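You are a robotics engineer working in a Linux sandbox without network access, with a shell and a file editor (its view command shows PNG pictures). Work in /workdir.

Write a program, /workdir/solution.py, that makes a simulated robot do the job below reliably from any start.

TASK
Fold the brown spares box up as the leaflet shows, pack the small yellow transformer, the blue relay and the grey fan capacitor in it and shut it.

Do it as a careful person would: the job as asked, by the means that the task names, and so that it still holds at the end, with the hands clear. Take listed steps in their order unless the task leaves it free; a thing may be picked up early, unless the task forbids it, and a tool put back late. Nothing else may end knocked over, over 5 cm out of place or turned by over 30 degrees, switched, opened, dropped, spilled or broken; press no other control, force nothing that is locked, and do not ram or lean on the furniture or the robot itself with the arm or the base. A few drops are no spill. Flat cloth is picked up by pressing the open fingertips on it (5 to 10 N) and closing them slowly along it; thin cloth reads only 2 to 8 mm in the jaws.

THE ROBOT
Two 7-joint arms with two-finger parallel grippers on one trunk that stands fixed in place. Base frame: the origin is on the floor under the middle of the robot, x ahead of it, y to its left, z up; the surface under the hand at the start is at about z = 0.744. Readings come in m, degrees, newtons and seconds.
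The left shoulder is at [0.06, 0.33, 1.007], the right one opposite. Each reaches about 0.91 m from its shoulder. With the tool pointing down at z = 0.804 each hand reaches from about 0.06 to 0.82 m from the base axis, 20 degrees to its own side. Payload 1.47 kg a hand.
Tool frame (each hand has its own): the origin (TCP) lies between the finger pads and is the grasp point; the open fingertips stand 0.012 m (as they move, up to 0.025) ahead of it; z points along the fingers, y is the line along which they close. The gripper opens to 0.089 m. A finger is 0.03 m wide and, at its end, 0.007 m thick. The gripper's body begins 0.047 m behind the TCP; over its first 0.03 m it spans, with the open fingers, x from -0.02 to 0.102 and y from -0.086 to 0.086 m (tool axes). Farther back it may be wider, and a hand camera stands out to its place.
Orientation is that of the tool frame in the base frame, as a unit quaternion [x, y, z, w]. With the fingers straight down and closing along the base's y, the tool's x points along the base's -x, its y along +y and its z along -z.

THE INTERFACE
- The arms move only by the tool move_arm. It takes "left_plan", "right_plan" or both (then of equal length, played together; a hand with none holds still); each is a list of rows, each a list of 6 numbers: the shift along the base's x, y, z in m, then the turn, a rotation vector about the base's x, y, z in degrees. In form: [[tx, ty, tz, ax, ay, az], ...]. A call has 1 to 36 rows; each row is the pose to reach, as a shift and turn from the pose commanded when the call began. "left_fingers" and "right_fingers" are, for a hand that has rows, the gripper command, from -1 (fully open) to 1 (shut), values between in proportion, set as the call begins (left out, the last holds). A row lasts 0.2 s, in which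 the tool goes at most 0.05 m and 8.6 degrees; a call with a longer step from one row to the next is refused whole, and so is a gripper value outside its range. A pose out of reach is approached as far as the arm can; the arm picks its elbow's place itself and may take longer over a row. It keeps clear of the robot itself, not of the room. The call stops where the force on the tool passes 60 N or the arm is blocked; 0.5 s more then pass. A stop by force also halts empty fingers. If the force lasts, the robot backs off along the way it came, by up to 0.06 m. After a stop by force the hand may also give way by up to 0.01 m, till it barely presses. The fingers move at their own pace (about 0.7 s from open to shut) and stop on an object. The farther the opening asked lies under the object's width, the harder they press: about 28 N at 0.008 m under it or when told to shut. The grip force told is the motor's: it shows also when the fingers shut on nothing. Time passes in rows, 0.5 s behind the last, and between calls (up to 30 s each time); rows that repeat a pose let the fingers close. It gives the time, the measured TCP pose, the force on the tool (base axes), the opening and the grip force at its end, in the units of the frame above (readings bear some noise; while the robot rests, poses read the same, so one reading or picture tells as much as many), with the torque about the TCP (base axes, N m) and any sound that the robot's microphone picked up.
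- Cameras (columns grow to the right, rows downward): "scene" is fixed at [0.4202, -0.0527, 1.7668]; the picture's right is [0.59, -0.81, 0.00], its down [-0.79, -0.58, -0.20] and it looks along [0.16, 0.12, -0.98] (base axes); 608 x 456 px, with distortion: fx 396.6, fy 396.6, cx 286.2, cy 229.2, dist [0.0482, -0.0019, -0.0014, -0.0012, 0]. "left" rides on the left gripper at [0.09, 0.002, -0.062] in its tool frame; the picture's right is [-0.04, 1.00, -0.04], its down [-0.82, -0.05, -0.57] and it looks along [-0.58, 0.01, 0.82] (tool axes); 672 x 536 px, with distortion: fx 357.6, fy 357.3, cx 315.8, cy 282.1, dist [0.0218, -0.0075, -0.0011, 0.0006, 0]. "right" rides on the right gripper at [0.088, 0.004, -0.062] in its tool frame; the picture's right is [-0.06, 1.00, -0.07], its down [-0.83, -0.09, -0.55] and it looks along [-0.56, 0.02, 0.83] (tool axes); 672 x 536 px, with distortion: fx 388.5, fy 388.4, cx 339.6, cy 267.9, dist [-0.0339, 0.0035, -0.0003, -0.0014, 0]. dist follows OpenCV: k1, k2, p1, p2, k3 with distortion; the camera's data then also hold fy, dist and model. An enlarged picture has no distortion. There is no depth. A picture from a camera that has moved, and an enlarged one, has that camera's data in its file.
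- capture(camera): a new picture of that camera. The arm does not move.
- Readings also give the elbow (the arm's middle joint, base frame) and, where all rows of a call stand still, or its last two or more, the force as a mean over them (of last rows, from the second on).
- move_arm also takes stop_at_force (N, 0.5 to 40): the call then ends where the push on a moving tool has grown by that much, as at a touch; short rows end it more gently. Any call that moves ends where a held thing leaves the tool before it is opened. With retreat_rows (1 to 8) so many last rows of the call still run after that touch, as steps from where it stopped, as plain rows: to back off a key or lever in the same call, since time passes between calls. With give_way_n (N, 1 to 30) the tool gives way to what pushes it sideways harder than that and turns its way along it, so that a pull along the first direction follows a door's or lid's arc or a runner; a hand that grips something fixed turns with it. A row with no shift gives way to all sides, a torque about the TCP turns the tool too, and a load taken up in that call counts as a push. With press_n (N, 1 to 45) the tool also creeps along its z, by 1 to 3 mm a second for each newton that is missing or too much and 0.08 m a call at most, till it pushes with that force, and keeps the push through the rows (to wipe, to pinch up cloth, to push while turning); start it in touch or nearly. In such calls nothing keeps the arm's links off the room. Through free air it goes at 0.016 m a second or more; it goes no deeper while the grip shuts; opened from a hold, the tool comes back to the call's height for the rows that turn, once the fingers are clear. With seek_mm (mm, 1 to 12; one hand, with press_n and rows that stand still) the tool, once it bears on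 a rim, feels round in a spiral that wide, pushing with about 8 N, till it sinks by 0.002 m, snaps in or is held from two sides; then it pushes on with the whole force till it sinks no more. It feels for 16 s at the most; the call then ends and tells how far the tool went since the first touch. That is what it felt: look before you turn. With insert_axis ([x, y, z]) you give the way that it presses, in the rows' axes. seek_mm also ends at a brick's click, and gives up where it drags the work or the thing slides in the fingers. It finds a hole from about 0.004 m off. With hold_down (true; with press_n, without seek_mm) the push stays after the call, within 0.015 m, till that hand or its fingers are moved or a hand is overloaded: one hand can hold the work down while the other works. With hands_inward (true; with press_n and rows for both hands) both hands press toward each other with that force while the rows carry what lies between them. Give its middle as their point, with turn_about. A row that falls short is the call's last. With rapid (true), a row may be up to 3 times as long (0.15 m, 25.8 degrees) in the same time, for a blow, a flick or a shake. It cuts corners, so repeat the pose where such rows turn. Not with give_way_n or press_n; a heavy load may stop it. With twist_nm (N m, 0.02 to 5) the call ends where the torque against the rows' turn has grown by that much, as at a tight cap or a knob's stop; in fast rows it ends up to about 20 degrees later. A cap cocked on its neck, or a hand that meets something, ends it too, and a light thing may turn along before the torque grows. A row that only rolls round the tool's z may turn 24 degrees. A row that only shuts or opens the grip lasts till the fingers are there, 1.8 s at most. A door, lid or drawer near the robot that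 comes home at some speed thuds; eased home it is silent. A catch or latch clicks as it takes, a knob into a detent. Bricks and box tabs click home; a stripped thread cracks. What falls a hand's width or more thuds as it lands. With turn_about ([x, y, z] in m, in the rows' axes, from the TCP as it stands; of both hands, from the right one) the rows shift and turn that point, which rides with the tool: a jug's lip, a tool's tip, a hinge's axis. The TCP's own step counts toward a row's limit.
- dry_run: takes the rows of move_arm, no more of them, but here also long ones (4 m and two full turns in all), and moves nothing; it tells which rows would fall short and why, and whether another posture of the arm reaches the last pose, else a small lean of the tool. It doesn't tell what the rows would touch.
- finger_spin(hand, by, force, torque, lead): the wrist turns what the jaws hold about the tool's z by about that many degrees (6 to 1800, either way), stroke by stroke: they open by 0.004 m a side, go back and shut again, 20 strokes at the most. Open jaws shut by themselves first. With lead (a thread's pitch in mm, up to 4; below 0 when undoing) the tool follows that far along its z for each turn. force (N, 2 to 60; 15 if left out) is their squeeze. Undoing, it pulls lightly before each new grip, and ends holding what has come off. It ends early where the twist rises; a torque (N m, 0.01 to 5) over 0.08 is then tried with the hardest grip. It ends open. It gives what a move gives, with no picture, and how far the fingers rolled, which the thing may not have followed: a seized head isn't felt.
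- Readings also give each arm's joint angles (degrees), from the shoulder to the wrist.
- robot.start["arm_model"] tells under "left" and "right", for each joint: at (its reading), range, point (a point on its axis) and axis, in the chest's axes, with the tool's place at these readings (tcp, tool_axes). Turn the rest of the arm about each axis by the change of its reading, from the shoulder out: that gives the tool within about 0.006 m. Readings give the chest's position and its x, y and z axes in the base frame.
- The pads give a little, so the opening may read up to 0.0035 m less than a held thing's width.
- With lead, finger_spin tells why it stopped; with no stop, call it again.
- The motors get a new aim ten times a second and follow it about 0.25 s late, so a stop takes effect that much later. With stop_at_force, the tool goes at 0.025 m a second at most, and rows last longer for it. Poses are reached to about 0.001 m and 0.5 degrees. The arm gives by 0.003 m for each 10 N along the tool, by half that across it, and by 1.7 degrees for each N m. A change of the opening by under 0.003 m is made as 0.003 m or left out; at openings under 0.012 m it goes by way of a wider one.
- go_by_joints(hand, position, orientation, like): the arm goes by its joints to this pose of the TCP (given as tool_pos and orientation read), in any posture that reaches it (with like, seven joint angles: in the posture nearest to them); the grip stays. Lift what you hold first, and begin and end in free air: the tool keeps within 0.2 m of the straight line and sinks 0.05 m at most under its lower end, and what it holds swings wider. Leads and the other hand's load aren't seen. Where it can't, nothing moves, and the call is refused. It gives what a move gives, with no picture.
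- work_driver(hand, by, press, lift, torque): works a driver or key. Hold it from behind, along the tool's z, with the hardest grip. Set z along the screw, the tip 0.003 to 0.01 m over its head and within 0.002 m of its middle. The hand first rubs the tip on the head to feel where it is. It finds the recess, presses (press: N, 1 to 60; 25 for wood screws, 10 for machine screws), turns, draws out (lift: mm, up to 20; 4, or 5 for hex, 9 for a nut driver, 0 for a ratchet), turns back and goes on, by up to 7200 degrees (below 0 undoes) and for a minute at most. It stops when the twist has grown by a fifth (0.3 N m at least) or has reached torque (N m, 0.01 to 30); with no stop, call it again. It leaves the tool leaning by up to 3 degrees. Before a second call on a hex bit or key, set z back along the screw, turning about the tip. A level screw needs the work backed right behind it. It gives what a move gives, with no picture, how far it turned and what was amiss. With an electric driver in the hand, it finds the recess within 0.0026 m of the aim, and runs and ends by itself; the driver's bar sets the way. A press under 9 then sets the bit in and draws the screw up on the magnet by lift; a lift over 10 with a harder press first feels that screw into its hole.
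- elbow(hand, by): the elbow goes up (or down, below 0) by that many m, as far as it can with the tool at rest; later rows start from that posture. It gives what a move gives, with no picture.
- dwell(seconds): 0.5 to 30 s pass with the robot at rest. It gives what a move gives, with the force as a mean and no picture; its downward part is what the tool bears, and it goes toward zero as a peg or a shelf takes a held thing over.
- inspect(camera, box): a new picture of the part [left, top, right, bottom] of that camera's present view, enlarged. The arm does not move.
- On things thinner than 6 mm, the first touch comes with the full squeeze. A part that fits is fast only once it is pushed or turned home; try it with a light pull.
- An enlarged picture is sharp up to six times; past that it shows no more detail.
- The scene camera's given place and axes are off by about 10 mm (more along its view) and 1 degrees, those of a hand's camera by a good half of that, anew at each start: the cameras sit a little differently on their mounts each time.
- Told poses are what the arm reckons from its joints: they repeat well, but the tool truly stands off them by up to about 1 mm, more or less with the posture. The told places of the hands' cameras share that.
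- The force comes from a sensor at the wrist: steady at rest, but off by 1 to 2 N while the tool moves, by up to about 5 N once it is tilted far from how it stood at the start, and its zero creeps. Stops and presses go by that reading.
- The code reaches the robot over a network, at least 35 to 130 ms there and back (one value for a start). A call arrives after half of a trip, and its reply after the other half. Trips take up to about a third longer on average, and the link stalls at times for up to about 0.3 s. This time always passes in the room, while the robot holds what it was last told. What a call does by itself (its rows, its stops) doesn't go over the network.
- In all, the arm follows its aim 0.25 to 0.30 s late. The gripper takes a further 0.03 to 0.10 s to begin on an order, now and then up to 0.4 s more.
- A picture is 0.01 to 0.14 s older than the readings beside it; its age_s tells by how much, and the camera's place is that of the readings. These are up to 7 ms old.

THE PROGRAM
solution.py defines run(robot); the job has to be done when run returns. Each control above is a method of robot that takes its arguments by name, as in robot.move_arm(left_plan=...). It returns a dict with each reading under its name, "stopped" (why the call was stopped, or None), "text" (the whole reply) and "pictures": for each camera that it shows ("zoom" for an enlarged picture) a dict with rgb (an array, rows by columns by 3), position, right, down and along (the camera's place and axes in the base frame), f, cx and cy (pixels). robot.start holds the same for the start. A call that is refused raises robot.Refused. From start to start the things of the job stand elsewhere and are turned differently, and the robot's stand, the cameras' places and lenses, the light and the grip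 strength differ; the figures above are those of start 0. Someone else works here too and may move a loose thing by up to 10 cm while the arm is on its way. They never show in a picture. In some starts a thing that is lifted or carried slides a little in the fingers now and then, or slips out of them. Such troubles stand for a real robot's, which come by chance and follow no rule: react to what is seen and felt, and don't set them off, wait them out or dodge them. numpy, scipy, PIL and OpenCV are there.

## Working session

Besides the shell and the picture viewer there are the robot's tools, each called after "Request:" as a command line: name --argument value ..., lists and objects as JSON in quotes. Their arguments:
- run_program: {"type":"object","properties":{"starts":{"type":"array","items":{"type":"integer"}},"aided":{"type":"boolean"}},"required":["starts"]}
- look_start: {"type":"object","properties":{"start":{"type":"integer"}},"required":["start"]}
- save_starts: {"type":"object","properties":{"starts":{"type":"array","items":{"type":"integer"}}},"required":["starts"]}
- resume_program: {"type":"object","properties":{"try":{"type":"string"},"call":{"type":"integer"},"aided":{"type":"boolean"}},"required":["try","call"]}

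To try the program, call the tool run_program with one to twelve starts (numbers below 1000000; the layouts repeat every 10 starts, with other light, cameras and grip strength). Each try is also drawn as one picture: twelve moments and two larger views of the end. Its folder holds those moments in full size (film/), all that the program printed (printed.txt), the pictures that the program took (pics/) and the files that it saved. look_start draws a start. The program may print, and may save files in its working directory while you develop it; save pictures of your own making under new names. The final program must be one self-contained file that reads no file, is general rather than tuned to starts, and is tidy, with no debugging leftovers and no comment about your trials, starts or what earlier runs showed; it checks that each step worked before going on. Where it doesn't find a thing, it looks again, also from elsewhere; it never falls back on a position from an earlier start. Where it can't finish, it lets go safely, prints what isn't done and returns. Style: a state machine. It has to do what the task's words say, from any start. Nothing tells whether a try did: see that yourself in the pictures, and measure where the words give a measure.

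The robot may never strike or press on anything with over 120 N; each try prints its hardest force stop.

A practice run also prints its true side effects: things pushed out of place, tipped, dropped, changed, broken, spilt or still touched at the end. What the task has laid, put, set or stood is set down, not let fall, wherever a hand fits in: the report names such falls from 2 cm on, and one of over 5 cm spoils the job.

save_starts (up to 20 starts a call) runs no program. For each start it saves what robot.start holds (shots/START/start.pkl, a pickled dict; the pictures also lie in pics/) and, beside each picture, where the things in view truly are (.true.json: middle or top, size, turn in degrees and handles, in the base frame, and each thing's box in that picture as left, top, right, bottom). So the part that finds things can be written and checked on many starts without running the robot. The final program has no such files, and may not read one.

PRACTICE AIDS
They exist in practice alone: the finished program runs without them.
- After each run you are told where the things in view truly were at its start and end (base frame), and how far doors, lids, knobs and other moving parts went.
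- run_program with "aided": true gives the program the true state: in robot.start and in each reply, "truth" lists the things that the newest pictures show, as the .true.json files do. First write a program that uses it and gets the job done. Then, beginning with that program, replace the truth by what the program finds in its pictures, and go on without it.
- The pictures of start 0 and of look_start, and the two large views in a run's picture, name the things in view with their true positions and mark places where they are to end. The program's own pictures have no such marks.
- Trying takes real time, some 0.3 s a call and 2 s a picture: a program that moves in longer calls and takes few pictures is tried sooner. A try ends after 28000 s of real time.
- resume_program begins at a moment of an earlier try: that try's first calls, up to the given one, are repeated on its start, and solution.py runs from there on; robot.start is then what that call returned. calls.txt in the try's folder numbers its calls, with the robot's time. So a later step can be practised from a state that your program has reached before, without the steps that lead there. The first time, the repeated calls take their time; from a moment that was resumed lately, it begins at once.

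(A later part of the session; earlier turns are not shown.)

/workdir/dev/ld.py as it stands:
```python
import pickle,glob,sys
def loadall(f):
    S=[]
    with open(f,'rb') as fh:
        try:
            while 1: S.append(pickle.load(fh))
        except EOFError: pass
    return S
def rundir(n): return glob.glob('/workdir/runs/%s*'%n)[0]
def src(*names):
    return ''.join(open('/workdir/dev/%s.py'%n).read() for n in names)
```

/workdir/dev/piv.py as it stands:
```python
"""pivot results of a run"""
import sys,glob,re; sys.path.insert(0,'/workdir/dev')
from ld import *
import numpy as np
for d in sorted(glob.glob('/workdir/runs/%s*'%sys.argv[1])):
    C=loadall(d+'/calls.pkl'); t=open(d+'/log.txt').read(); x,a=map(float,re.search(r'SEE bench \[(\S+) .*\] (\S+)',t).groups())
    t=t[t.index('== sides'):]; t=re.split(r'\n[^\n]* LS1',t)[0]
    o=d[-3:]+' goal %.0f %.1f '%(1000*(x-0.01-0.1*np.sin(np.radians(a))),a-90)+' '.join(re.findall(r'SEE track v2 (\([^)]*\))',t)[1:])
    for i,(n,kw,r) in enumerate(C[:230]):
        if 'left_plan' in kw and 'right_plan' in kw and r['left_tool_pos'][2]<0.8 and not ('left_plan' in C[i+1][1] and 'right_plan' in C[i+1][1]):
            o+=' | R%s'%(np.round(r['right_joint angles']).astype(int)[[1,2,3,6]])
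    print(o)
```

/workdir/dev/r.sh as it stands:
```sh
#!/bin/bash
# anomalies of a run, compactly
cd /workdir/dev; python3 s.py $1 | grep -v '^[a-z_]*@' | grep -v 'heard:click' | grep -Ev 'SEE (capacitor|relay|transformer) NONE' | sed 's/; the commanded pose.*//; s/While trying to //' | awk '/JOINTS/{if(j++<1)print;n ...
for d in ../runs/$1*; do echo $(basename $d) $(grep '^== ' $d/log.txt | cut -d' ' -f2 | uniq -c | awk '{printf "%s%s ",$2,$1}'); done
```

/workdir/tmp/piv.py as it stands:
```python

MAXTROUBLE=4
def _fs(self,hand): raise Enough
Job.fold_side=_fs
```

```bash
cd /workdir && dev/r.sh 075; python3 dev/piv.py 075
```

```text
##### 075_start1954 561 2312.6 s capture
    PRINT fold the sides up: INJ approach in hold
    PRINT fold the ears in: INJ approach in fold_ears
    PRINT roll the inner wall over and lock its tabs: INJ grip_card in slide_tray
    PRINT roll the inner wall over and lock its tabs: INJ roll
    SEE track v2 (535 83 0.3) err 0.2 1.6 -0.7 agr 0.83 LS=96/92 RS=92/91 LFE=97/91 RFE=90/89 LBE=90/91 RBE=92/91 FW=51/52 IW=73/69 !!
    PRINT raise the back wall: INJ approach in raise_back
    PRINT fold the lid's wings in: INJ grip_card in take_lid
    PRINT fold the lid's wings in: INJ grip_card in fold_wing
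    388 heard:thud
    SEE track NONE !!
    SEE track NONE !!
    SEE track NONE !!
    SEE track NONE !!
    SEE track NONE !!
    SEE track NONE !!
    SEE track NONE !!
    SEE track NONE !!
    PRINT fold the lid's wings in: the box is not to be seen
    SEE track NONE !!
    SEE track NONE !!
    SEE track NONE !!
    SEE track NONE !!
    SEE track NONE !!
    SEE track NONE !!
    SEE track NONE !!
    SEE track NONE !!
    PRINT fold the lid's wings in: the box is not to be seen
    SEE track NONE !!
    SEE track v2 (385 84 -89.6) err -50.5 -31.4 -63.6 agr 0.42 BW=91/80 LID=-0/8 FL=-1/0 LW=96/2 RW=17/0 !!
    SEE track NONE !!
    SEE track NONE !!
    SEE track NONE !!
    SEE track NONE !!
    SEE track NONE !!
    SEE track NONE !!
    SEE track NONE !!
    SEE track NONE !!
    PRINT fold the lid's wings in: the box is not to be seen
    SEE track NONE !!
    SEE track v2 (384 72 -89.6) err -50.7 -43.4 -63.6 agr 0.42 BW=91/80 LID=-0/8 FL=-1/0 LW=3/2 RW=-1/0 !!
    SEE track NONE !!
    SEE track NONE !!
    SEE track NONE !!
    SEE track NONE !!
    SEE track NONE !!
    SEE track NONE !!
    SEE track NONE !!
    SEE track NONE !!
    PRINT fold the lid's wings in: the box is not to be seen
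    SEE track NONE !!
    SEE track v2 (384 92 -89.6) err -50.9 -22.9 -63.6 agr 0.52 BW=91/80 LID=10/8 FL=-1/0 LW=3/2 RW=-1/0 !!
    SEE track NONE !!
    SEE track NONE !!
    SEE track NONE !!
    SEE track NONE !!
    SEE track NONE !!
    SEE track NONE !!
    SEE track NONE !!
    SEE track NONE !!
    PRINT fold the lid's wings in: the box is not to be seen
    SEE track NONE !!
    SEE track v2 (384 85 -89.7) err -50.7 -29.8 -63.7 agr 0.43 BW=94/80 LID=-0/8 FL=-1/0 LW=3/2 RW=-1/0 !!
    SEE track NONE !!
    SEE track NONE !!
    SEE track NONE !!
    SEE track NONE !!
    SEE track NONE !!
    SEE track NONE !!
    SEE track NONE !!
    SEE track NONE !!
    PRINT fold the lid's wings in: the box is not to be seen
    SEE track NONE !!
    SEE track NONE !!
    SEE track NONE !!
    SEE track NONE !!
    SEE track NONE !!
    SEE track NONE !!
    SEE track NONE !!
    SEE track NONE !!
    PRINT fold the lid's wings in: the box is not to be seen
    SEE track NONE !!
    SEE track v2 (384 72 -89.7) err -50.7 -42.9 -63.7 agr 0.42 BW=91/80 LID=-0/8 FL=-1/0 LW=3/2 RW=-1/0 !!
    SEE track NONE !!
    SEE track NONE !!
    SEE track NONE !!
    SEE track NONE !!
    SEE track NONE !!
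    SEE track NONE !!
    SEE track NONE !!
    SEE track NONE !!
    PRINT fold the lid's wings in: the box is not to be seen
    SEE track NONE !!
    SEE track NONE !!
    SEE track NONE !!
    SEE track NONE !!
    SEE track NONE !!
    SEE track NONE !!
    SEE track NONE !!
    SEE track NONE !!
    PRINT fold the lid's wings in: the box is not to be seen
    SEE track NONE !!
    SEE track NONE !!
    SEE track NONE !!
    SEE track NONE !!
    SEE track NONE !!
    SEE track NONE !!
    SEE track NONE !!
    SEE track NONE !!
    PRINT fold the lid's wings in: the box is not to be seen
    SEE track NONE !!
    SEE track v2 (384 72 -89.6) err -50.8 -42.8 -63.6 agr 0.43 BW=91/80 LID=-0/8 FL=-1/0 LW=3/2 RW=-1/0 !!
    SEE track NONE !!
    SEE track NONE !!
    SEE track NONE !!
    SEE track NONE !!
    SEE track NONE !!
    SEE track NONE !!
    SEE track NONE !!
    SEE track NONE !!
    PRINT fold the lid's wings in: the box is not to be seen
    SEE track NONE !!
    SEE track v2 (384 85 -89.6) err -50.6 -29.8 -63.6 agr 0.44 BW=94/80 LID=-0/8 FL=-1/0 LW=3/2 RW=-1/0 !!
    SEE track NONE !!
    SEE track NONE !!
    SEE track NONE !!
    SEE track NONE !!
    SEE track NONE !!
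    SEE track NONE !!
    SEE track NONE !!
    SEE track NONE !!
    PRINT fold the lid's wings in: the box is not to be seen
    PRINT Not done: fold the lid's wings in; fold the lid's flap in; pack the parts; shut the lid
END  
##### 075_start7387 614 2657.4 s capture
    SEE transformer (538 65 123) size 40 35 20 err -6.8 -4.6 -1 !!
    PRINT fold the sides up: INJ approach in hold
    PRINT fold the ears in: INJ approach in fold_ears
    PRINT roll the inner wall over and lock its tabs: INJ grip_card in slide_tray
    PRINT roll the inner wall over and lock its tabs: INJ roll
    SEE track v2 (501 85 3.4) err 0.8 1.3 0.4 agr 0.85 LS=96/92 RS=91/91 LFE=97/92 RFE=92/88 LBE=90/91 RBE=92/91 FW=52/52 IW=68/66 !!
    SEE track v1 (503 86 3.7) err 1.9 2.5 0.7 agr 0.73 !!
    PRINT raise the back wall: INJ approach in raise_back
    PRINT fold the lid's wings in: INJ grip_card in take_lid
    PRINT fold the lid's wings in: INJ grip_card in fold_wing
    SEE track NONE !!
    SEE track NONE !!
    SEE track NONE !!
    SEE track NONE !!
    SEE track NONE !!
    SEE track NONE !!
    SEE track NONE !!
    SEE track NONE !!
    PRINT fold the lid's wings in: the box is not to be seen
    SEE track NONE !!
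    SEE track NONE !!
    SEE track v2 (585 144 0.0) err -3.5 -1.1 0.0 agr 0.64 BW=98/50 LID=73/-0 FL=-0/-30 LW=87/1 RW=35/0 !!
    SEE track v2 (586 142 -180.2) err -2.0 -2.8 -180.2 agr 0.49 BW=114/50 LID=35/-0 FL=20/-30 LW=96/1 RW=85/0 !!
    SEE track NONE !!
    SEE track NONE !!
    SEE track v2 (585 147 0.5) err -2.7 1.8 0.5 agr 0.48 BW=112/50 LID=36/-0 FL=-1/-30 LW=88/1 RW=96/0 !!
    SEE track v2 (586 153 180.0) err -2.3 8.0 180.0 agr 0.45 BW=111/50 LID=47/-0 FL=-1/-30 LW=96/1 RW=87/0 !!
    SEE track NONE !!
    SEE track NONE !!
    SEE track NONE !!
    SEE track NONE !!
    PRINT fold the lid's wings in: the box is not to be seen
    SEE track NONE !!
    SEE track NONE !!
    SEE track v2 (584 144 0.0) err -4.2 -1.1 0.0 agr 0.63 BW=98/50 LID=73/-0 FL=-0/-30 LW=87/1 RW=35/0 !!
    SEE track NONE !!
    SEE track v2 (585 147 0.5) err -2.7 1.8 0.5 agr 0.48 BW=112/50 LID=36/-0 FL=-1/-30 LW=96/1 RW=96/0 !!
    SEE track v2 (586 144 179.1) err -1.6 -0.9 179.1 agr 0.42 BW=109/50 LID=-1/-0 FL=-1/-30 LW=3/1 RW=92/0 !!
    SEE track NONE !!
    SEE track NONE !!
    SEE track NONE !!
    SEE track NONE !!
    PRINT fold the lid's wings in: the box is not to be seen
    SEE track NONE !!
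    SEE track NONE !!
    SEE track v2 (584 144 -0.0) err -3.7 -0.6 -0.0 agr 0.64 BW=99/50 LID=73/-0 FL=0/-30 LW=87/1 RW=35/0 !!
    SEE track v2 (585 141 179.5) err -2.8 -3.9 179.5 agr 0.51 BW=94/50 LID=67/-0 FL=-1/-30 LW=96/1 RW=87/0 !!
    SEE track NONE !!
    SEE track NONE !!
    SEE track v2 (585 147 0.6) err -2.9 1.6 0.6 agr 0.52 BW=112/50 LID=36/-0 FL=-1/-30 LW=88/1 RW=67/0 !!
    SEE track NONE !!
    SEE track NONE !!
    SEE track NONE !!
    PRINT fold the lid's wings in: the box is not to be seen
    SEE track NONE !!
    SEE track NONE !!
    SEE track v2 (584 146 0.3) err -3.8 1.2 0.3 agr 0.62 BW=100/50 LID=74/-0 FL=20/-30 LW=87/1 RW=35/0 !!
    SEE track v2 (586 142 179.8) err -2.1 -2.8 179.8 agr 0.44 BW=111/50 LID=42/-0 FL=-1/-30 LW=96/1 RW=86/0 !!
    SEE track NONE !!
    SEE track NONE !!
    SEE track v2 (585 147 0.6) err -2.8 1.8 0.6 agr 0.48 BW=112/50 LID=36/-0 FL=-1/-30 LW=96/1 RW=96/0 !!
    SEE track NONE !!
    SEE track NONE !!
    SEE track NONE !!
    PRINT fold the lid's wings in: the box is not to be seen
    SEE track NONE !!
    SEE track NONE !!
    SEE track v2 (584 145 -0.0) err -4.0 -0.4 -0.0 agr 0.62 BW=99/50 LID=73/-0 FL=0/-30 LW=87/1 RW=35/0 !!
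    SEE track v2 (585 141 179.4) err -2.9 -4.2 179.4 agr 0.53 BW=94/50 LID=67/-0 FL=-1/-30 LW=96/1 RW=87/0 !!
    SEE track NONE !!
    SEE track NONE !!
    SEE track v2 (585 147 0.4) err -2.7 1.7 0.4 agr 0.49 BW=112/50 LID=36/-0 FL=-0/-30 LW=96/1 RW=96/0 !!
    SEE track NONE !!
    SEE track NONE !!
    SEE track NONE !!
    PRINT fold the lid's wings in: the box is not to be seen
    SEE track NONE !!
    SEE track NONE !!
    SEE track v2 (584 145 -0.2) err -3.8 -0.1 -0.2 agr 0.64 BW=98/50 LID=72/-0 FL=31/-30 LW=87/1 RW=35/0 !!
    SEE track v2 (586 142 -180.2) err -2.0 -2.5 -180.2 agr 0.45 BW=111/50 LID=42/-0 FL=-1/-30 LW=96/1 RW=86/0 !!
    SEE track NONE !!
    SEE track NONE !!
    SEE track v2 (586 148 0.5) err -2.5 2.5 0.5 agr 0.47 BW=112/50 LID=36/-0 FL=-1/-30 LW=96/1 RW=96/0 !!
    SEE track NONE !!
    SEE track NONE !!
    SEE track NONE !!
    PRINT fold the lid's wings in: the box is not to be seen
    SEE track NONE !!
    SEE track NONE !!
    SEE track v2 (584 145 -0.1) err -3.7 -0.5 -0.1 agr 0.65 BW=99/50 LID=73/-0 FL=-0/-30 LW=87/1 RW=35/0 !!
    SEE track v2 (586 142 179.8) err -2.0 -2.8 179.8 agr 0.45 BW=111/50 LID=42/-0 FL=-1/-30 LW=96/1 RW=86/0 !!
    SEE track NONE !!
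    SEE track NONE !!
    SEE track v2 (585 147 0.7) err -2.7 2.0 0.7 agr 0.52 BW=112/50 LID=36/-0 FL=-1/-30 LW=87/1 RW=96/0 !!
    SEE track v2 (586 153 180.0) err -2.0 8.3 180.0 agr 0.44 BW=111/50 LID=47/-0 FL=-1/-30 LW=96/1 RW=87/0 !!
    SEE track NONE !!
    SEE track NONE !!
    SEE track NONE !!
    SEE track NONE !!
    PRINT fold the lid's wings in: the box is not to be seen
    SEE track NONE !!
    SEE track NONE !!
    SEE track v2 (584 145 -0.0) err -3.6 0.4 -0.0 agr 0.65 BW=99/50 LID=72/-0 FL=31/-30 LW=87/1 RW=35/0 !!
    SEE track NONE !!
    SEE track NONE !!
    SEE track v2 (585 147 0.6) err -2.6 2.1 0.6 agr 0.52 BW=112/50 LID=36/-0 FL=-0/-30 LW=87/1 RW=96/0 !!
    SEE track v2 (587 143 -180.3) err -1.1 -1.6 -180.3 agr 0.42 BW=109/50 LID=-1/-0 FL=0/-30 LW=3/1 RW=91/0 !!
    SEE track NONE !!
    SEE track NONE !!
    SEE track NONE !!
    SEE track NONE !!
    PRINT fold the lid's wings in: the box is not to be seen
    SEE track NONE !!
    SEE track NONE !!
    SEE track v2 (584 146 0.3) err -3.8 1.0 0.3 agr 0.60 BW=99/50 LID=72/-0 FL=30/-30 LW=87/1 RW=35/0 !!
    SEE track v2 (586 142 179.9) err -2.2 -2.9 179.9 agr 0.48 BW=114/50 LID=35/-0 FL=20/-30 LW=96/1 RW=85/0 !!
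    SEE track NONE !!
    SEE track NONE !!
    SEE track v2 (585 147 0.4) err -2.7 1.7 0.4 agr 0.53 BW=112/50 LID=36/-0 FL=-1/-30 LW=87/1 RW=67/0 !!
    SEE track v2 (586 153 179.7) err -1.9 8.1 179.7 agr 0.44 BW=111/50 LID=47/-0 FL=-1/-30 LW=96/1 RW=85/0 !!
    SEE track NONE !!
    SEE track NONE !!
    SEE track NONE !!
    SEE track NONE !!
    PRINT fold the lid's wings in: the box is not to be seen
    SEE track NONE !!
    SEE track NONE !!
    SEE track v2 (584 146 0.0) err -3.9 1.2 0.0 agr 0.66 BW=99/50 LID=72/-0 FL=28/-30 LW=87/1 RW=35/0 !!
    SEE track NONE !!
    SEE track NONE !!
    SEE track v2 (585 147 0.5) err -2.8 1.9 0.5 agr 0.52 BW=112/50 LID=36/-0 FL=-1/-30 LW=87/1 RW=96/0 !!
    SEE track v2 (586 153 179.9) err -1.6 8.0 179.9 agr 0.44 BW=111/50 LID=47/-0 FL=-1/-30 LW=96/1 RW=85/0 !!
    SEE track NONE !!
    SEE track NONE !!
    SEE track NONE !!
    SEE track NONE !!
    PRINT fold the lid's wings in: the box is not to be seen
    SEE track NONE !!
    SEE track NONE !!
    SEE track v2 (584 144 -0.1) err -3.9 -0.7 -0.1 agr 0.62 BW=99/50 LID=73/-0 FL=-0/-30 LW=87/1 RW=35/0 !!
    SEE track NONE !!
    SEE track v2 (585 147 0.4) err -2.6 2.0 0.4 agr 0.52 BW=112/50 LID=36/-0 FL=-1/-30 LW=87/1 RW=96/0 !!
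    SEE track v2 (587 153 179.9) err -1.4 8.1 179.9 agr 0.42 BW=111/50 LID=47/-0 FL=-1/-30 LW=96/1 RW=85/0 !!
    SEE track NONE !!
    SEE track NONE !!
    SEE track NONE !!
    SEE track NONE !!
    PRINT fold the lid's wings in: the box is not to be seen
    PRINT Not done: fold the lid's wings in; fold the lid's flap in; pack the parts; shut the lid
END  
075_start1954 survey1 clear4 sides6 ears4 front_wall2 roll7 back_wall3 wings14 END1
075_start7387 survey1 clear4 sides7 ears4 front_wall2 roll7 back_wall3 wings14 END1
954 goal 452 -89.5 (480 9 -49.8) (447 101 -90.8) (447 101 -90.8) | R[ 12  24 142 135]
387 goal 416 -86.2 (565 -35 -6.2) (423 84 -76.6) (416 100 -87.2) (415 100 -87.2) | R[  7  17 147 130] | R[  8  17 147 130]
```

```bash
cd /workdir && wc -l dev/*.py && cat dev/d_job.py
```

```text
   230 dev/a_motion.py
    99 dev/b_model.py
   305 dev/c_sight.py
     7 dev/calls.py
   817 dev/d_job.py
    34 dev/data.py
    76 dev/dbg.py
    42 dev/dry.py
    21 dev/e1.py
     9 dev/e2.py
    11 dev/e2b.py
    17 dev/e3.py
    11 dev/e4.py
     8 dev/e5.py
     9 dev/e6.py
    21 dev/edges0.py
   369 dev/fold.py
   369 dev/fold_v1.py
    10 dev/joints.py
    11 dev/ld.py
    75 dev/lib0.py
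    11 dev/mont.py
   125 dev/motion.py
    17 dev/off.py
    12 dev/piv.py
    30 dev/r_dev.py
    30 dev/r_real.py
     3 dev/r_true.py
    22 dev/resume.py
    21 dev/s.py
    14 dev/shutlog.py
    28 dev/t_true.py
    14 dev/tips.py
    17 dev/touches.py
    22 dev/tp.py
    29 dev/tt.py
     7 dev/tv.py
     7 dev/tz.py
    24 dev/vis0.py
  2984 total


# ---------------------------------------------------------------- the job

ROUGH_TABLE = 0.744
LOOKOUTS = [(0.6, y, 0) for y in (0.18, 0.03, 0.3, -0.15)]

# Places of the box (x, y, yaw), reckoned from the table's front edge.
OVER_EDGE = (-0.01, 0.10, -90)
SIDEWAYS = (0.07, 0.08, 0)
PACKING = (0.11, 0.01, 0)
WING_PLACE = {"left": (0.13, 0.10, 72), "right": (0.09, 0.07, -90)}
WING_SWING = {"left": 72, "right": 30}
PARKING = [(x, y) for x in (0.09, 0.17) for y in (-0.44, -0.365, -0.29)]
CLEAR_OF_BOX = -0.26
BEFORE_BOX = (0.03, -0.2, 0)
TOO_TALL = 0.033
BERTH = {"capacitor": (0.036, 0.005), "relay": (-0.034, 0.032), "transformer": (-0.034, -0.021)}

# On the flat blank: its middle, the best place for a pin, and for each direction of a push
# the hand that gives it and the distance of the pushed edge from the middle.
MIDDLE = np.array([0.0, 0.055])
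PIN = np.array([0.0, 0.135])
SHOVES = {-90: ("left", 0.2505), 180: ("left", 0.135), 0: ("left", 0.135), 90: ("right", 0.235)}
LEVERS = np.array([(0.0827, -0.157), (0.1335, -0.093)])  # edges to turn it by: inner wall, else front ear
PIN_CREEP = np.array([0.004, 0.0, 1.0])  # x, y and yaw by which the card creeps under the pin in a turn

# Least angles at which the creases have to rest for the next step to work.
SIDE_UP, FRONT_EAR_IN, BACK_EAR_IN, WALL_RAISED, WING_IN, FLAP_IN = 85, 84, 88, 28, 91, 35
SET = 0.65  # share of a further bend that a crease keeps
HOLD = 4  # seconds for a crease to take its set
VISITS = 14

# Angles of the back wall and the lid while the lid is held upright, and how far it is lifted then:
# pressed on the table, the box would wedge as it is slid along.
LID_HELD = (82, 8, 0.005)
TRAY_CREASES = [f"{hand} {name}" for name in ("side", "front ear", "back ear") for hand in HANDS] + ["front", "inner"]
LID_CREASES = ["back", "lid", "flap", "left wing", "right wing"]


class Job:
    def __init__(self, robot):
        self.robot = robot
        self.arms = Arms(robot)
        self.sight = Sight(robot)
        self.lookouts = cycle(LOOKOUTS)
        self.levers = LEVERS
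        self.box = None
        self.last_seen = None
        self.outcomes = ()
        self.bench = None
        self.parts = {}
        self.packed = set()
        self.bends = {}
        self.loaded = False
        self.locked = False

    # -- looking

    def view_pose(self, hand, target, aside, height):
        x, y = max(np.clip(target[0] - 0.04, 0.46, 0.6), target[0] - 0.08), -SIDE[hand] * aside
        lean = np.clip(np.degrees(np.arctan2(x + 0.04 - target[0], height + 0.1)) - 25, -45, 0)
        return np.array([x, target[1] + y, self.box.table + height]), attitude(0, lean, np.clip(70 * y, -11, 11))

    def hover(self, hands, target, aside, height=0.24):
        self.arms.move({hand: [self.view_pose(hand, target, aside, height)] for hand in hands},
                       jaws=dict.fromkeys(hands, 0.0))
        for hand in hands:
            self.arms.straighten(hand)

    def make_room(self, hand):
        self.hover([hand], self.bench.point((0.11, 0.09, 0)), 0.38)

    def expect(self, *outcomes):
        """Names the angles at which the coming step may leave its creases; the next look measures them."""
        self.outcomes = outcomes

    def expect_anything(self):
        """After a mishap, any crease that is still free may have moved."""
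        free = {name: self.box.angle[name] for name in (LID_CREASES if self.locked else TRAY_CREASES)}
        self.expect(*({**free, **outcome} for outcome in self.outcomes or [{}]))

    def sighting(self, place, aside=0.16, height=0.24):
        """The box as both hands see it near a place, or None. With the tray finished, the lid matters more."""
        guess = self.box.at(place)
        self.hover(HANDS, guess.frame.point((0, 0.05 if self.locked else 0, 0)), aside, height)
        views = [self.sight.shoot(hand) for hand in HANDS]
        box = self.sight.track(guess, views, self.outcomes)
        # The tray is nearly square, so a middling match may be a quarter turn off.
        if box and self.sight.agreement(box, views) > 0.65:
            return box
        return self.sight.track(guess, views, self.outcomes, ANYWHERE)

    def look(self):
        """Finds the box anew: where it should be, else round where it was last seen, else further off."""
        wider = [self.last_seen, self.on_bench(0.08, 0.2, 0), self.on_bench(0.08, -0.05, 0)]
        for place, *how in [(self.box.place,)] + [(place, 0.19, 0.32) for place in wider]:
            box = self.sighting(place, *how)
            if box and (how or np.hypot(*(box.place - place)[:2]) > 0.06):
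                box = self.sighting(box.place, 0.14, 0.26)
            if box:
                self.box, self.last_seen, self.outcomes = box, box.place, ()
                return
        raise Trouble("the box is not to be seen")

    def on_bench(self, x, y, yaw):
        return np.r_[self.bench.point((x, y, 0))[:2], self.bench.yaw + yaw]

    def lies_at(self, place, within=0.009):
        off = self.box.place - self.on_bench(*place)
        return abs(off[0]) < within and abs(off[1]) < 3 * within and abs(wrapped(off[2])) < 500 * within

    # -- holding and sliding the box

    def hold(self, hand, x, y, att, force=15):
        """Holds the base down with shut fingers."""
        def at(*heights):
            return [self.box.frame.touch((x, y, z), att, DOWN) for z in heights]

        self.arms.go(hand, at(0.13, 0.06), jaw=0.0)
        self.arms.approach(hand, at(0.012))
        self.arms.go(hand, at(0.007, CARD + 0.0005))
        self.arms.go(hand, at(CARD + 0.0005) * 5, press_n=force, hold_down=True, insert_axis=DOWN.tolist())
        before = self.box.place
        self.box = self.sight.track(self.box, [self.sight.shoot(OTHER[hand])]) or self.box
        if np.hypot(*(self.box.place - before)[:2]) > 0.012:
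            raise Trouble("the box moved before it was held")

    def release(self, hand):
        arms = self.arms
        arms.go(hand, [moved(arms.aim[hand], 0.02 * UP)] * 2, step=0.008)
        arms.aim[hand] = arms.pose(hand)
        arms.shift(hand, 0.09 * UP)

    def touch_down(self, hand, pose):
        """Lowers the shut fingers from above. Tells whether they met something near the pose."""
        self.arms.go(hand, [moved(pose, -0.09 * pose[1][:, 2]), moved(pose, -0.04 * pose[1][:, 2])], jaw=0.0)
        self.arms.approach(hand, [moved(pose, 0.006 * UP)])
        return self.arms.feel(hand, moved(pose, 0.005 * DOWN), 0.001)

    def edge_pusher(self, hand, spot, heading):
        """Sets the shut fingers down beside the blank, narrow side first: the broad side would climb it.

        Gives their pose against the edge as the box goes along. Far out they lean; off the table they sink,
< truncated lines 240-594 >
...or quarter, lean, aside, play in product(range(4), (0, 10, -10, -20, -30, -38, -45), (0, -0.008, 0.008),
                                                  (0.022, 0.012)):
            heading, width = turn("z", 90 * quarter), part.size[0] + PINS if quarter % 2 else part.size[1]
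            tips = heading @ (aside, 0, 0.006 + FINGERTIP[0] * abs(np.sin(np.radians(lean))))
            grip = Grip(tips, heading @ attitude(0, lean), width)
            pose, azimuth = part.frame.tool(*grip), abs(wrapped(part.frame.yaw + 90 * quarter))
            if azimuth < 135 and spare_reach("right", pose) > 0.015:
                cost = abs(lean) + 25 * (quarter % 2) + azimuth / 20 + 1000 * (abs(aside) - play)
                grips.append((cost + 20 * self.crowding(part, Frame(*pose).point(fingers(width + play))), grip, play))
        if not grips:
            raise Trouble("a part lies out of reach")
        return min(grips, key=lambda grip: grip[0])[1:]

    def pick(self, part):
        arms = self.arms
        grip, play = self.choose_grip(part)
        pose = part.frame.tool(*grip)
        arms.straighten("right")
        arms.go("right", [moved(pose, 0.07 * UP - 0.04 * pose[1][:, 2]), moved(pose, 0.055 * UP)], jaw=grip.width + play)
        arms.approach("right", [pose])
        arms.set_jaw("right", 0)
        if not 0.015 < arms.opening("right") < grip.width + 0.012:
            arms.set_jaw("right", grip.width + play)
            raise Trouble("the fingers did not close on the part")
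        self.loaded = True
        return grip

    def transfer(self, name, goal, tilt=0):
        """Carries a part low, rising only near the tray, and sets it down by touch on the frame `goal`.

        With `tilt`, a part that stands on end is leaned past its balance, so that it settles on its side.
        """
        arms, part = self.arms, self.parts[name]
        grip = self.pick(part)
        if (goal.axes @ grip.attitude)[0, 0] < 0:
            goal = goal.child((0, 0, 0), turn("z", 180))
        (start, _), down = arms.aim["right"], goal.tool(*grip)
        way = []
        for share in np.linspace(0, 1, 13):
            spot = start + share * (down[0] - start)
            near = self.locked and np.abs(self.box.frame.local(spot)[:2]).max() < 0.155
            turned = turn("z", (1 - share) * (Frame(*arms.aim["right"]).yaw - Frame(*down).yaw))
            way.append((spot + (0.06 if near else 0.03) * UP, turned @ down[1]))
        down = down[0], down[1] @ turn("y", tilt)
        arms.go("right", way[:1], step=0.015, carrying=True)
        arms.go("right", way[1:] + [moved(down, 0.03 * UP)], step=0.025, angle=6, carrying=True)
        if not arms.feel("right", moved(down, 0.012 * DOWN), 0.003, carrying=True):
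            raise Trouble("the part did not come to rest")
        arms.set_jaw("right", arms.opening("right") + 0.009)
        self.loaded = False
        self.parts[name] = Part(goal, part.size)
        arms.retreat("right", 0.08 * UP)

    def in_box(self, part):
        """Whether the part lies inside, clear of where the wings and the flap will come."""
        corners = part.frame.point([part.size * (i, j, 0) for i in (-0.5, 0.5) for j in (-0.5, 0.5)])
        return np.all(np.abs(self.box.frame.local(corners)[:, :2] - (0, 0.006)) < (0.07, 0.062))

    # -- shutting

    def shut_lid(self):
        """The left hand brings the lid over, then backs the box while the right tucks the flap in.

        The right fingers stand astride the lid's front edge: one bends the flap, one holds the lid down.
        """
        arms, box, jaw, lever = self.arms, self.box, 0.045, 0.024
        back, lid, flap = (box.angle[name] for name in ("back", "lid", "flap"))

        def front(y, z):
            return box.frame.touch((0, y, z), attitude(0, 0, -58), (0, 1, 0))

        def behind(y, z):
            return box.frame.touch((0, y, z), attitude(0, 0, 40), (0, -1, 0))

        def on_top(z, lean):
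            return box.frame.tool((0, -0.03, z), attitude(0, 0, lean), jaw, finger=-1)

        def push(back, lid):
            reach = np.interp(back + lid, [45, 120], [0.125, 0.07])
            spot, way = box.bent({"back": back, "lid": lid}).outside("lid", 0, reach)
            return box.frame.bear(spot, attitude(0, -10, np.interp(back + lid, [35, 90], [65, 58])), way)

        def tuck(lid, flap, more=0.0):
            bent = box.bent({"back": 90, "lid": lid, "flap": flap})
            _, along, across = turn("x", flap) @ (0, lever, 0)
            on_flap, _ = bent.outside("flap", 0, lever)
            on_lid, _ = bent.outside("lid", 0, LID_LENGTH + along - np.sqrt(jaw ** 2 - across ** 2))
            _, y, z = on_lid - on_flap
            return box.frame.tool(on_flap + (0, more, 0), attitude(0, 0, -np.degrees(np.arctan2(z, y))), jaw, finger=1)

        self.expect({"back": 88, "lid": 92, "flap": 87}, {"back": 50, "lid": 44, "flap": 60}, {"back": 45, "lid": 20})
        arms.go("right", [front(-0.1, 0.13), front(-0.1, 0.042), front(-0.078, 0.042)], step=0.025)
        first = push(back - 13, lid)
        wide = moved(first, box.frame.axes @ (0, 0.03, 0))
        arms.go("left", [moved(wide, 0.13 * UP), wide, first])
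        arms.go("left", [push(a, lid) for a in sweep(back - 13, 90, 5)] + [push(90, a) for a in sweep(lid, 62, 5)])
        arms.go("right", [front(-0.13, 0.05), front(-0.13, 0.16)])
        arms.go("right", [moved(tuck(62, flap), 0.06 * UP)], jaw=jaw)
        arms.go("right", [tuck(62, flap + 5)], step=0.015)
        arms.go("left", [behind(0.06, 0.1), behind(0.11, 0.08), behind(0.11, 0.04), behind(0.077, 0.04)], step=0.02)
        arms.go("right", [tuck(*a) for a in np.linspace((62, flap + 5), (66, 96), 8)])
        give = (arms.give("left") - arms.give("right")) @ box.frame.axes[:, 1]
        more = np.clip(give + 0.001, 0.002, 0.007)
        arms.go("right", [tuck(69, 103, more), tuck(73, 103, more), tuck(78, 100, more)], step=0.003)
        blocked = arms.go("right", [on_top(0.072, -19), on_top(WALL_HEIGHT - 0.001, 2)], stop_at_force=10)
        self.robot.dwell(seconds=0.5 if blocked else HOLD)
        arms.go("right", [on_top(0.11, 0), front(-0.11, 0.15)], step=0.008)
        arms.go("left", [behind(0.13, 0.04), behind(0.17, 0.2)], step=0.01)

    # -- the states

    def survey(self):
        """find the blank and the table"""
        arms = self.arms
        views = []
        if arms.aim["left"][1][0, 0] < 0:
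            views = [self.sight.shoot(hand) for hand in HANDS]
            via = {hand: -s * np.copysign(90, arms.reading[hand + "_joint angles"][6]) for hand, s in SIDE.items()}
            arms.move({hand: [(np.array([0.46, -s * 0.24, 1.0]), attitude(a)) for a in (via[hand], 0)]
                       for hand, s in SIDE.items()})
        self.box = Box(next(self.lookouts), ROUGH_TABLE)
        self.hover(HANDS, self.box.place, 0.2)
        views += [self.sight.shoot(hand) for hand in HANDS]
        self.box = self.sight.locate(self.box, views[-2:], ANYWHERE)
        arms.move({"left": [(np.array([0.55, self.box.place[1] + 0.17, 0.96]), attitude(65, -10))],
                   "right": [(np.array([0.55, min(self.box.place[1], 0.2) - 0.2, 0.96]), attitude(-55, -10))]})
        views += [self.sight.shoot(hand) for hand in HANDS]
        self.box = self.sight.calibrate(views, self.box)
        spot = self.box.frame.tool((-0.02, 0.03, CARD), self.box.frame.axes.T @ UPRIGHT)
        arms.go("left", [moved(spot, 0.08 * UP), moved(spot, 0.02 * UP)])
        if not arms.feel("left", moved(spot, 0.02 * DOWN), 0.002):
            raise Trouble("the fingers did not meet the card")
        table = arms.fingertips("left")[2] - CARD
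        arms.shift("left", 0.08 * UP)
        self.box = self.sight.calibrate(views, Box(self.box.place, table))
        self.last_seen, self.bench = self.box.place, self.sight.find_bench(views[-4:], self.box)
        return self.clear

    def clear(self):
        """set the parts aside"""
        self.make_room("left")
        for name in BERTH:
            if name not in self.parts:
                self.find(name)
        sideways = {name: self.bench.local(part.frame.origin)[1] for name, part in self.parts.items()}
        in_the_way = [name for name in BERTH if sideways[name] > CLEAR_OF_BOX]
        if not in_the_way:
            return self.sides
        name = min(in_the_way, key=sideways.get)
        part = self.find(name)
        others = [other.frame.origin for other in self.parts.values() if other is not part]
        spots = [self.bench.point((x, y, 0)) for x, y in PARKING]
        spot = max(spots, key=lambda p: min([0.065] + [np.linalg.norm(p - other) for other in others]))
        self.transfer(name, Frame(spot, self.bench.axes))
        self.find(name)
        return self.clear

    def to_edge(self):
        """Moves the blank a step towards hanging over the table's edge, front wall first."""
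        frame, goal = self.box.frame, self.box.at(self.on_bench(*OVER_EDGE) - PIN_CREEP).frame
        angle, shift = wrapped(goal.yaw - frame.yaw), goal.point((*PIN, 0)) - frame.point((*PIN, 0))
        # The one point of the blank that already lies where it has to end.
        pole = np.linalg.lstsq(np.eye(2) - turn("z", angle)[:2, :2], frame.local(goal.origin)[:2])[0]
        # Pushed along while it points at the back of the table, it would get among the things there.
        points_away = angle < -98
        if points_away and np.hypot(*(frame.point((*LEVERS[0], 0)) - SHOULDER["right"])[:2]) < 0.8:
            self.pivot(PIN, angle + 86)
        elif np.all(np.abs(pole - PIN) < 0.06):
            self.pivot(pole, angle)
        elif abs(angle) > 30:
            self.shove(shift / 2 if points_away else shift)
        else:
            self.pivot(PIN, angle + 45)

    def sides(self):
        """fold the sides up"""
        self.look()
        low = [hand for hand in HANDS if self.box.angle[hand + " side"] < SIDE_UP]
        if not low:
            return self.ears
        if self.bends or self.lies_at(OVER_EDGE, 0.011):
            self.fold_side(low[0])
        else:
            self.to_edge()
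        return self.sides

    def ears(self):
        """fold the ears in"""
        self.look()
        for hand in HANDS:
            wanted = {hand + " front ear": FRONT_EAR_IN, hand + " back ear": BACK_EAR_IN}
            names = [name for name, angle in wanted.items() if self.box.angle[name] < angle]
            if names:
                self.fold_ears(hand, names)
                return self.ears
        return self.front_wall

    def front_wall(self):
        """raise the front wall"""
        self.look()
        if self.box.angle["front"] > WALL_RAISED:
            return self.roll
        self.raise_front()
        return self.front_wall

    def roll(self):
        """roll the inner wall over and lock its tabs"""
        self.look()
        if self.box.angle["front"] > 80 and self.box.angle["inner"] > 165:
            if self.locked:
                return self.back_wall
            self.lock_tabs()
        elif not self.lies_at(SIDEWAYS):
            self.slide_tray(SIDEWAYS)
        elif self.box.angle["inner"] < 25:
            self.start_curl()
        else:
            self.locked = False
            self.roll_front()
        return self.roll

    def back_wall(self):
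        """raise the back wall"""
        self.look()
        if self.box.angle["back"] > WALL_RAISED:
            return self.wings
        if self.bench.local(self.box.panel("lid").point((-0.106, 0.108, 0)))[0] < -0.024:
            self.raise_back()
        else:
            self.slide_tray(SIDEWAYS)
        return self.back_wall

    def wings(self):
        """fold the lid's wings in"""
        self.look()
        flat = [side for side in HANDS[::-1] if self.box.angle[side + " wing"] < WING_IN]
        if not self.lies_at(PACKING, 0.06 if flat else 0.025):
            self.slide_tray(PACKING)
            return self.wings
        if not flat:
            return self.flap
        self.take_lid()
        self.expect({"back": 41, **{side + " wing": 96 for side in flat}})
        for side in flat:
            self.fold_wing(side)
        self.carry(PACKING)
        self.arms.go("left", self.lid_way()[::-1])
        self.arms.let_go("left", 0.03, 0.08)
        self.arms.shift("left", 0.06 * UP)
        return self.wings

    def flap(self):
        """fold the lid's flap in"""
        self.look()
        if self.box.angle["flap"] > FLAP_IN:
            return self.pack
        self.fold_flap()
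        return self.flap

    def pack(self):
        """pack the parts"""
        self.look()
        self.make_room("left")
        for name, berth in BERTH.items():
            if not self.in_box(self.find(name)) or name not in self.packed:
                self.packed.discard(name)
                if self.parts[name].size[2] > TOO_TALL:
                    self.transfer(name, self.box.frame.child(BEFORE_BOX, np.eye(3)), tilt=50)
                    self.find(name)
                self.transfer(name, self.box.frame.child((*berth, CARD), np.eye(3)))
                self.packed.add(name)
                return self.pack
        return self.shut

    def shut(self):
        """shut the lid"""
        self.look()
        if self.box.angle["back"] + self.box.angle["lid"] > 176:
            return None
        self.shut_lid()
        return self.shut

    # -- the machine

    def withdraw(self):
        """Sets down what is held, lets go and lifts both hands clear."""
        arms = self.arms
        if self.loaded and arms.reading["right_finger_force"] > 5:
            arms.feel("right", moved(arms.aim["right"], 0.1 * DOWN), 0.004)
        self.loaded = False
        for hand in HANDS[::-1]:
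            if arms.opening(hand) > 0.001:
                arms.set_jaw(hand, min(arms.opening(hand) + 0.02, JAW_MAX))
            if arms.fingertips(hand)[2] < self.box.table + 0.2:
                arms.retreat(hand, -0.07 * arms.aim[hand][1][:, 2])
                arms.retreat(hand, max(self.box.table + 0.22 - arms.aim[hand][0][2], 0.02) * UP)
            arms.straighten(hand)

    def run(self):
        steps = [self.survey, self.clear, self.sides, self.ears, self.front_wall, self.roll,
                 self.back_wall, self.wings, self.flap, self.pack, self.shut]
        state, visits = self.survey, Counter()
        while state and visits[state] < VISITS:
            visits[state] += 1
            try:
                state = state()
            except (Trouble, self.robot.Refused) as trouble:
                print(f"While trying to {state.__doc__}: {trouble}")
                self.expect_anything()
                try:
                    self.withdraw()
                except (Trouble, self.robot.Refused) as trouble:
                    print(f"While withdrawing: {trouble}")
        if state:
            print("Not done: " + "; ".join(step.__doc__ for step in steps[steps.index(state):]))


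def run(robot):
    Job(robot).run()
```

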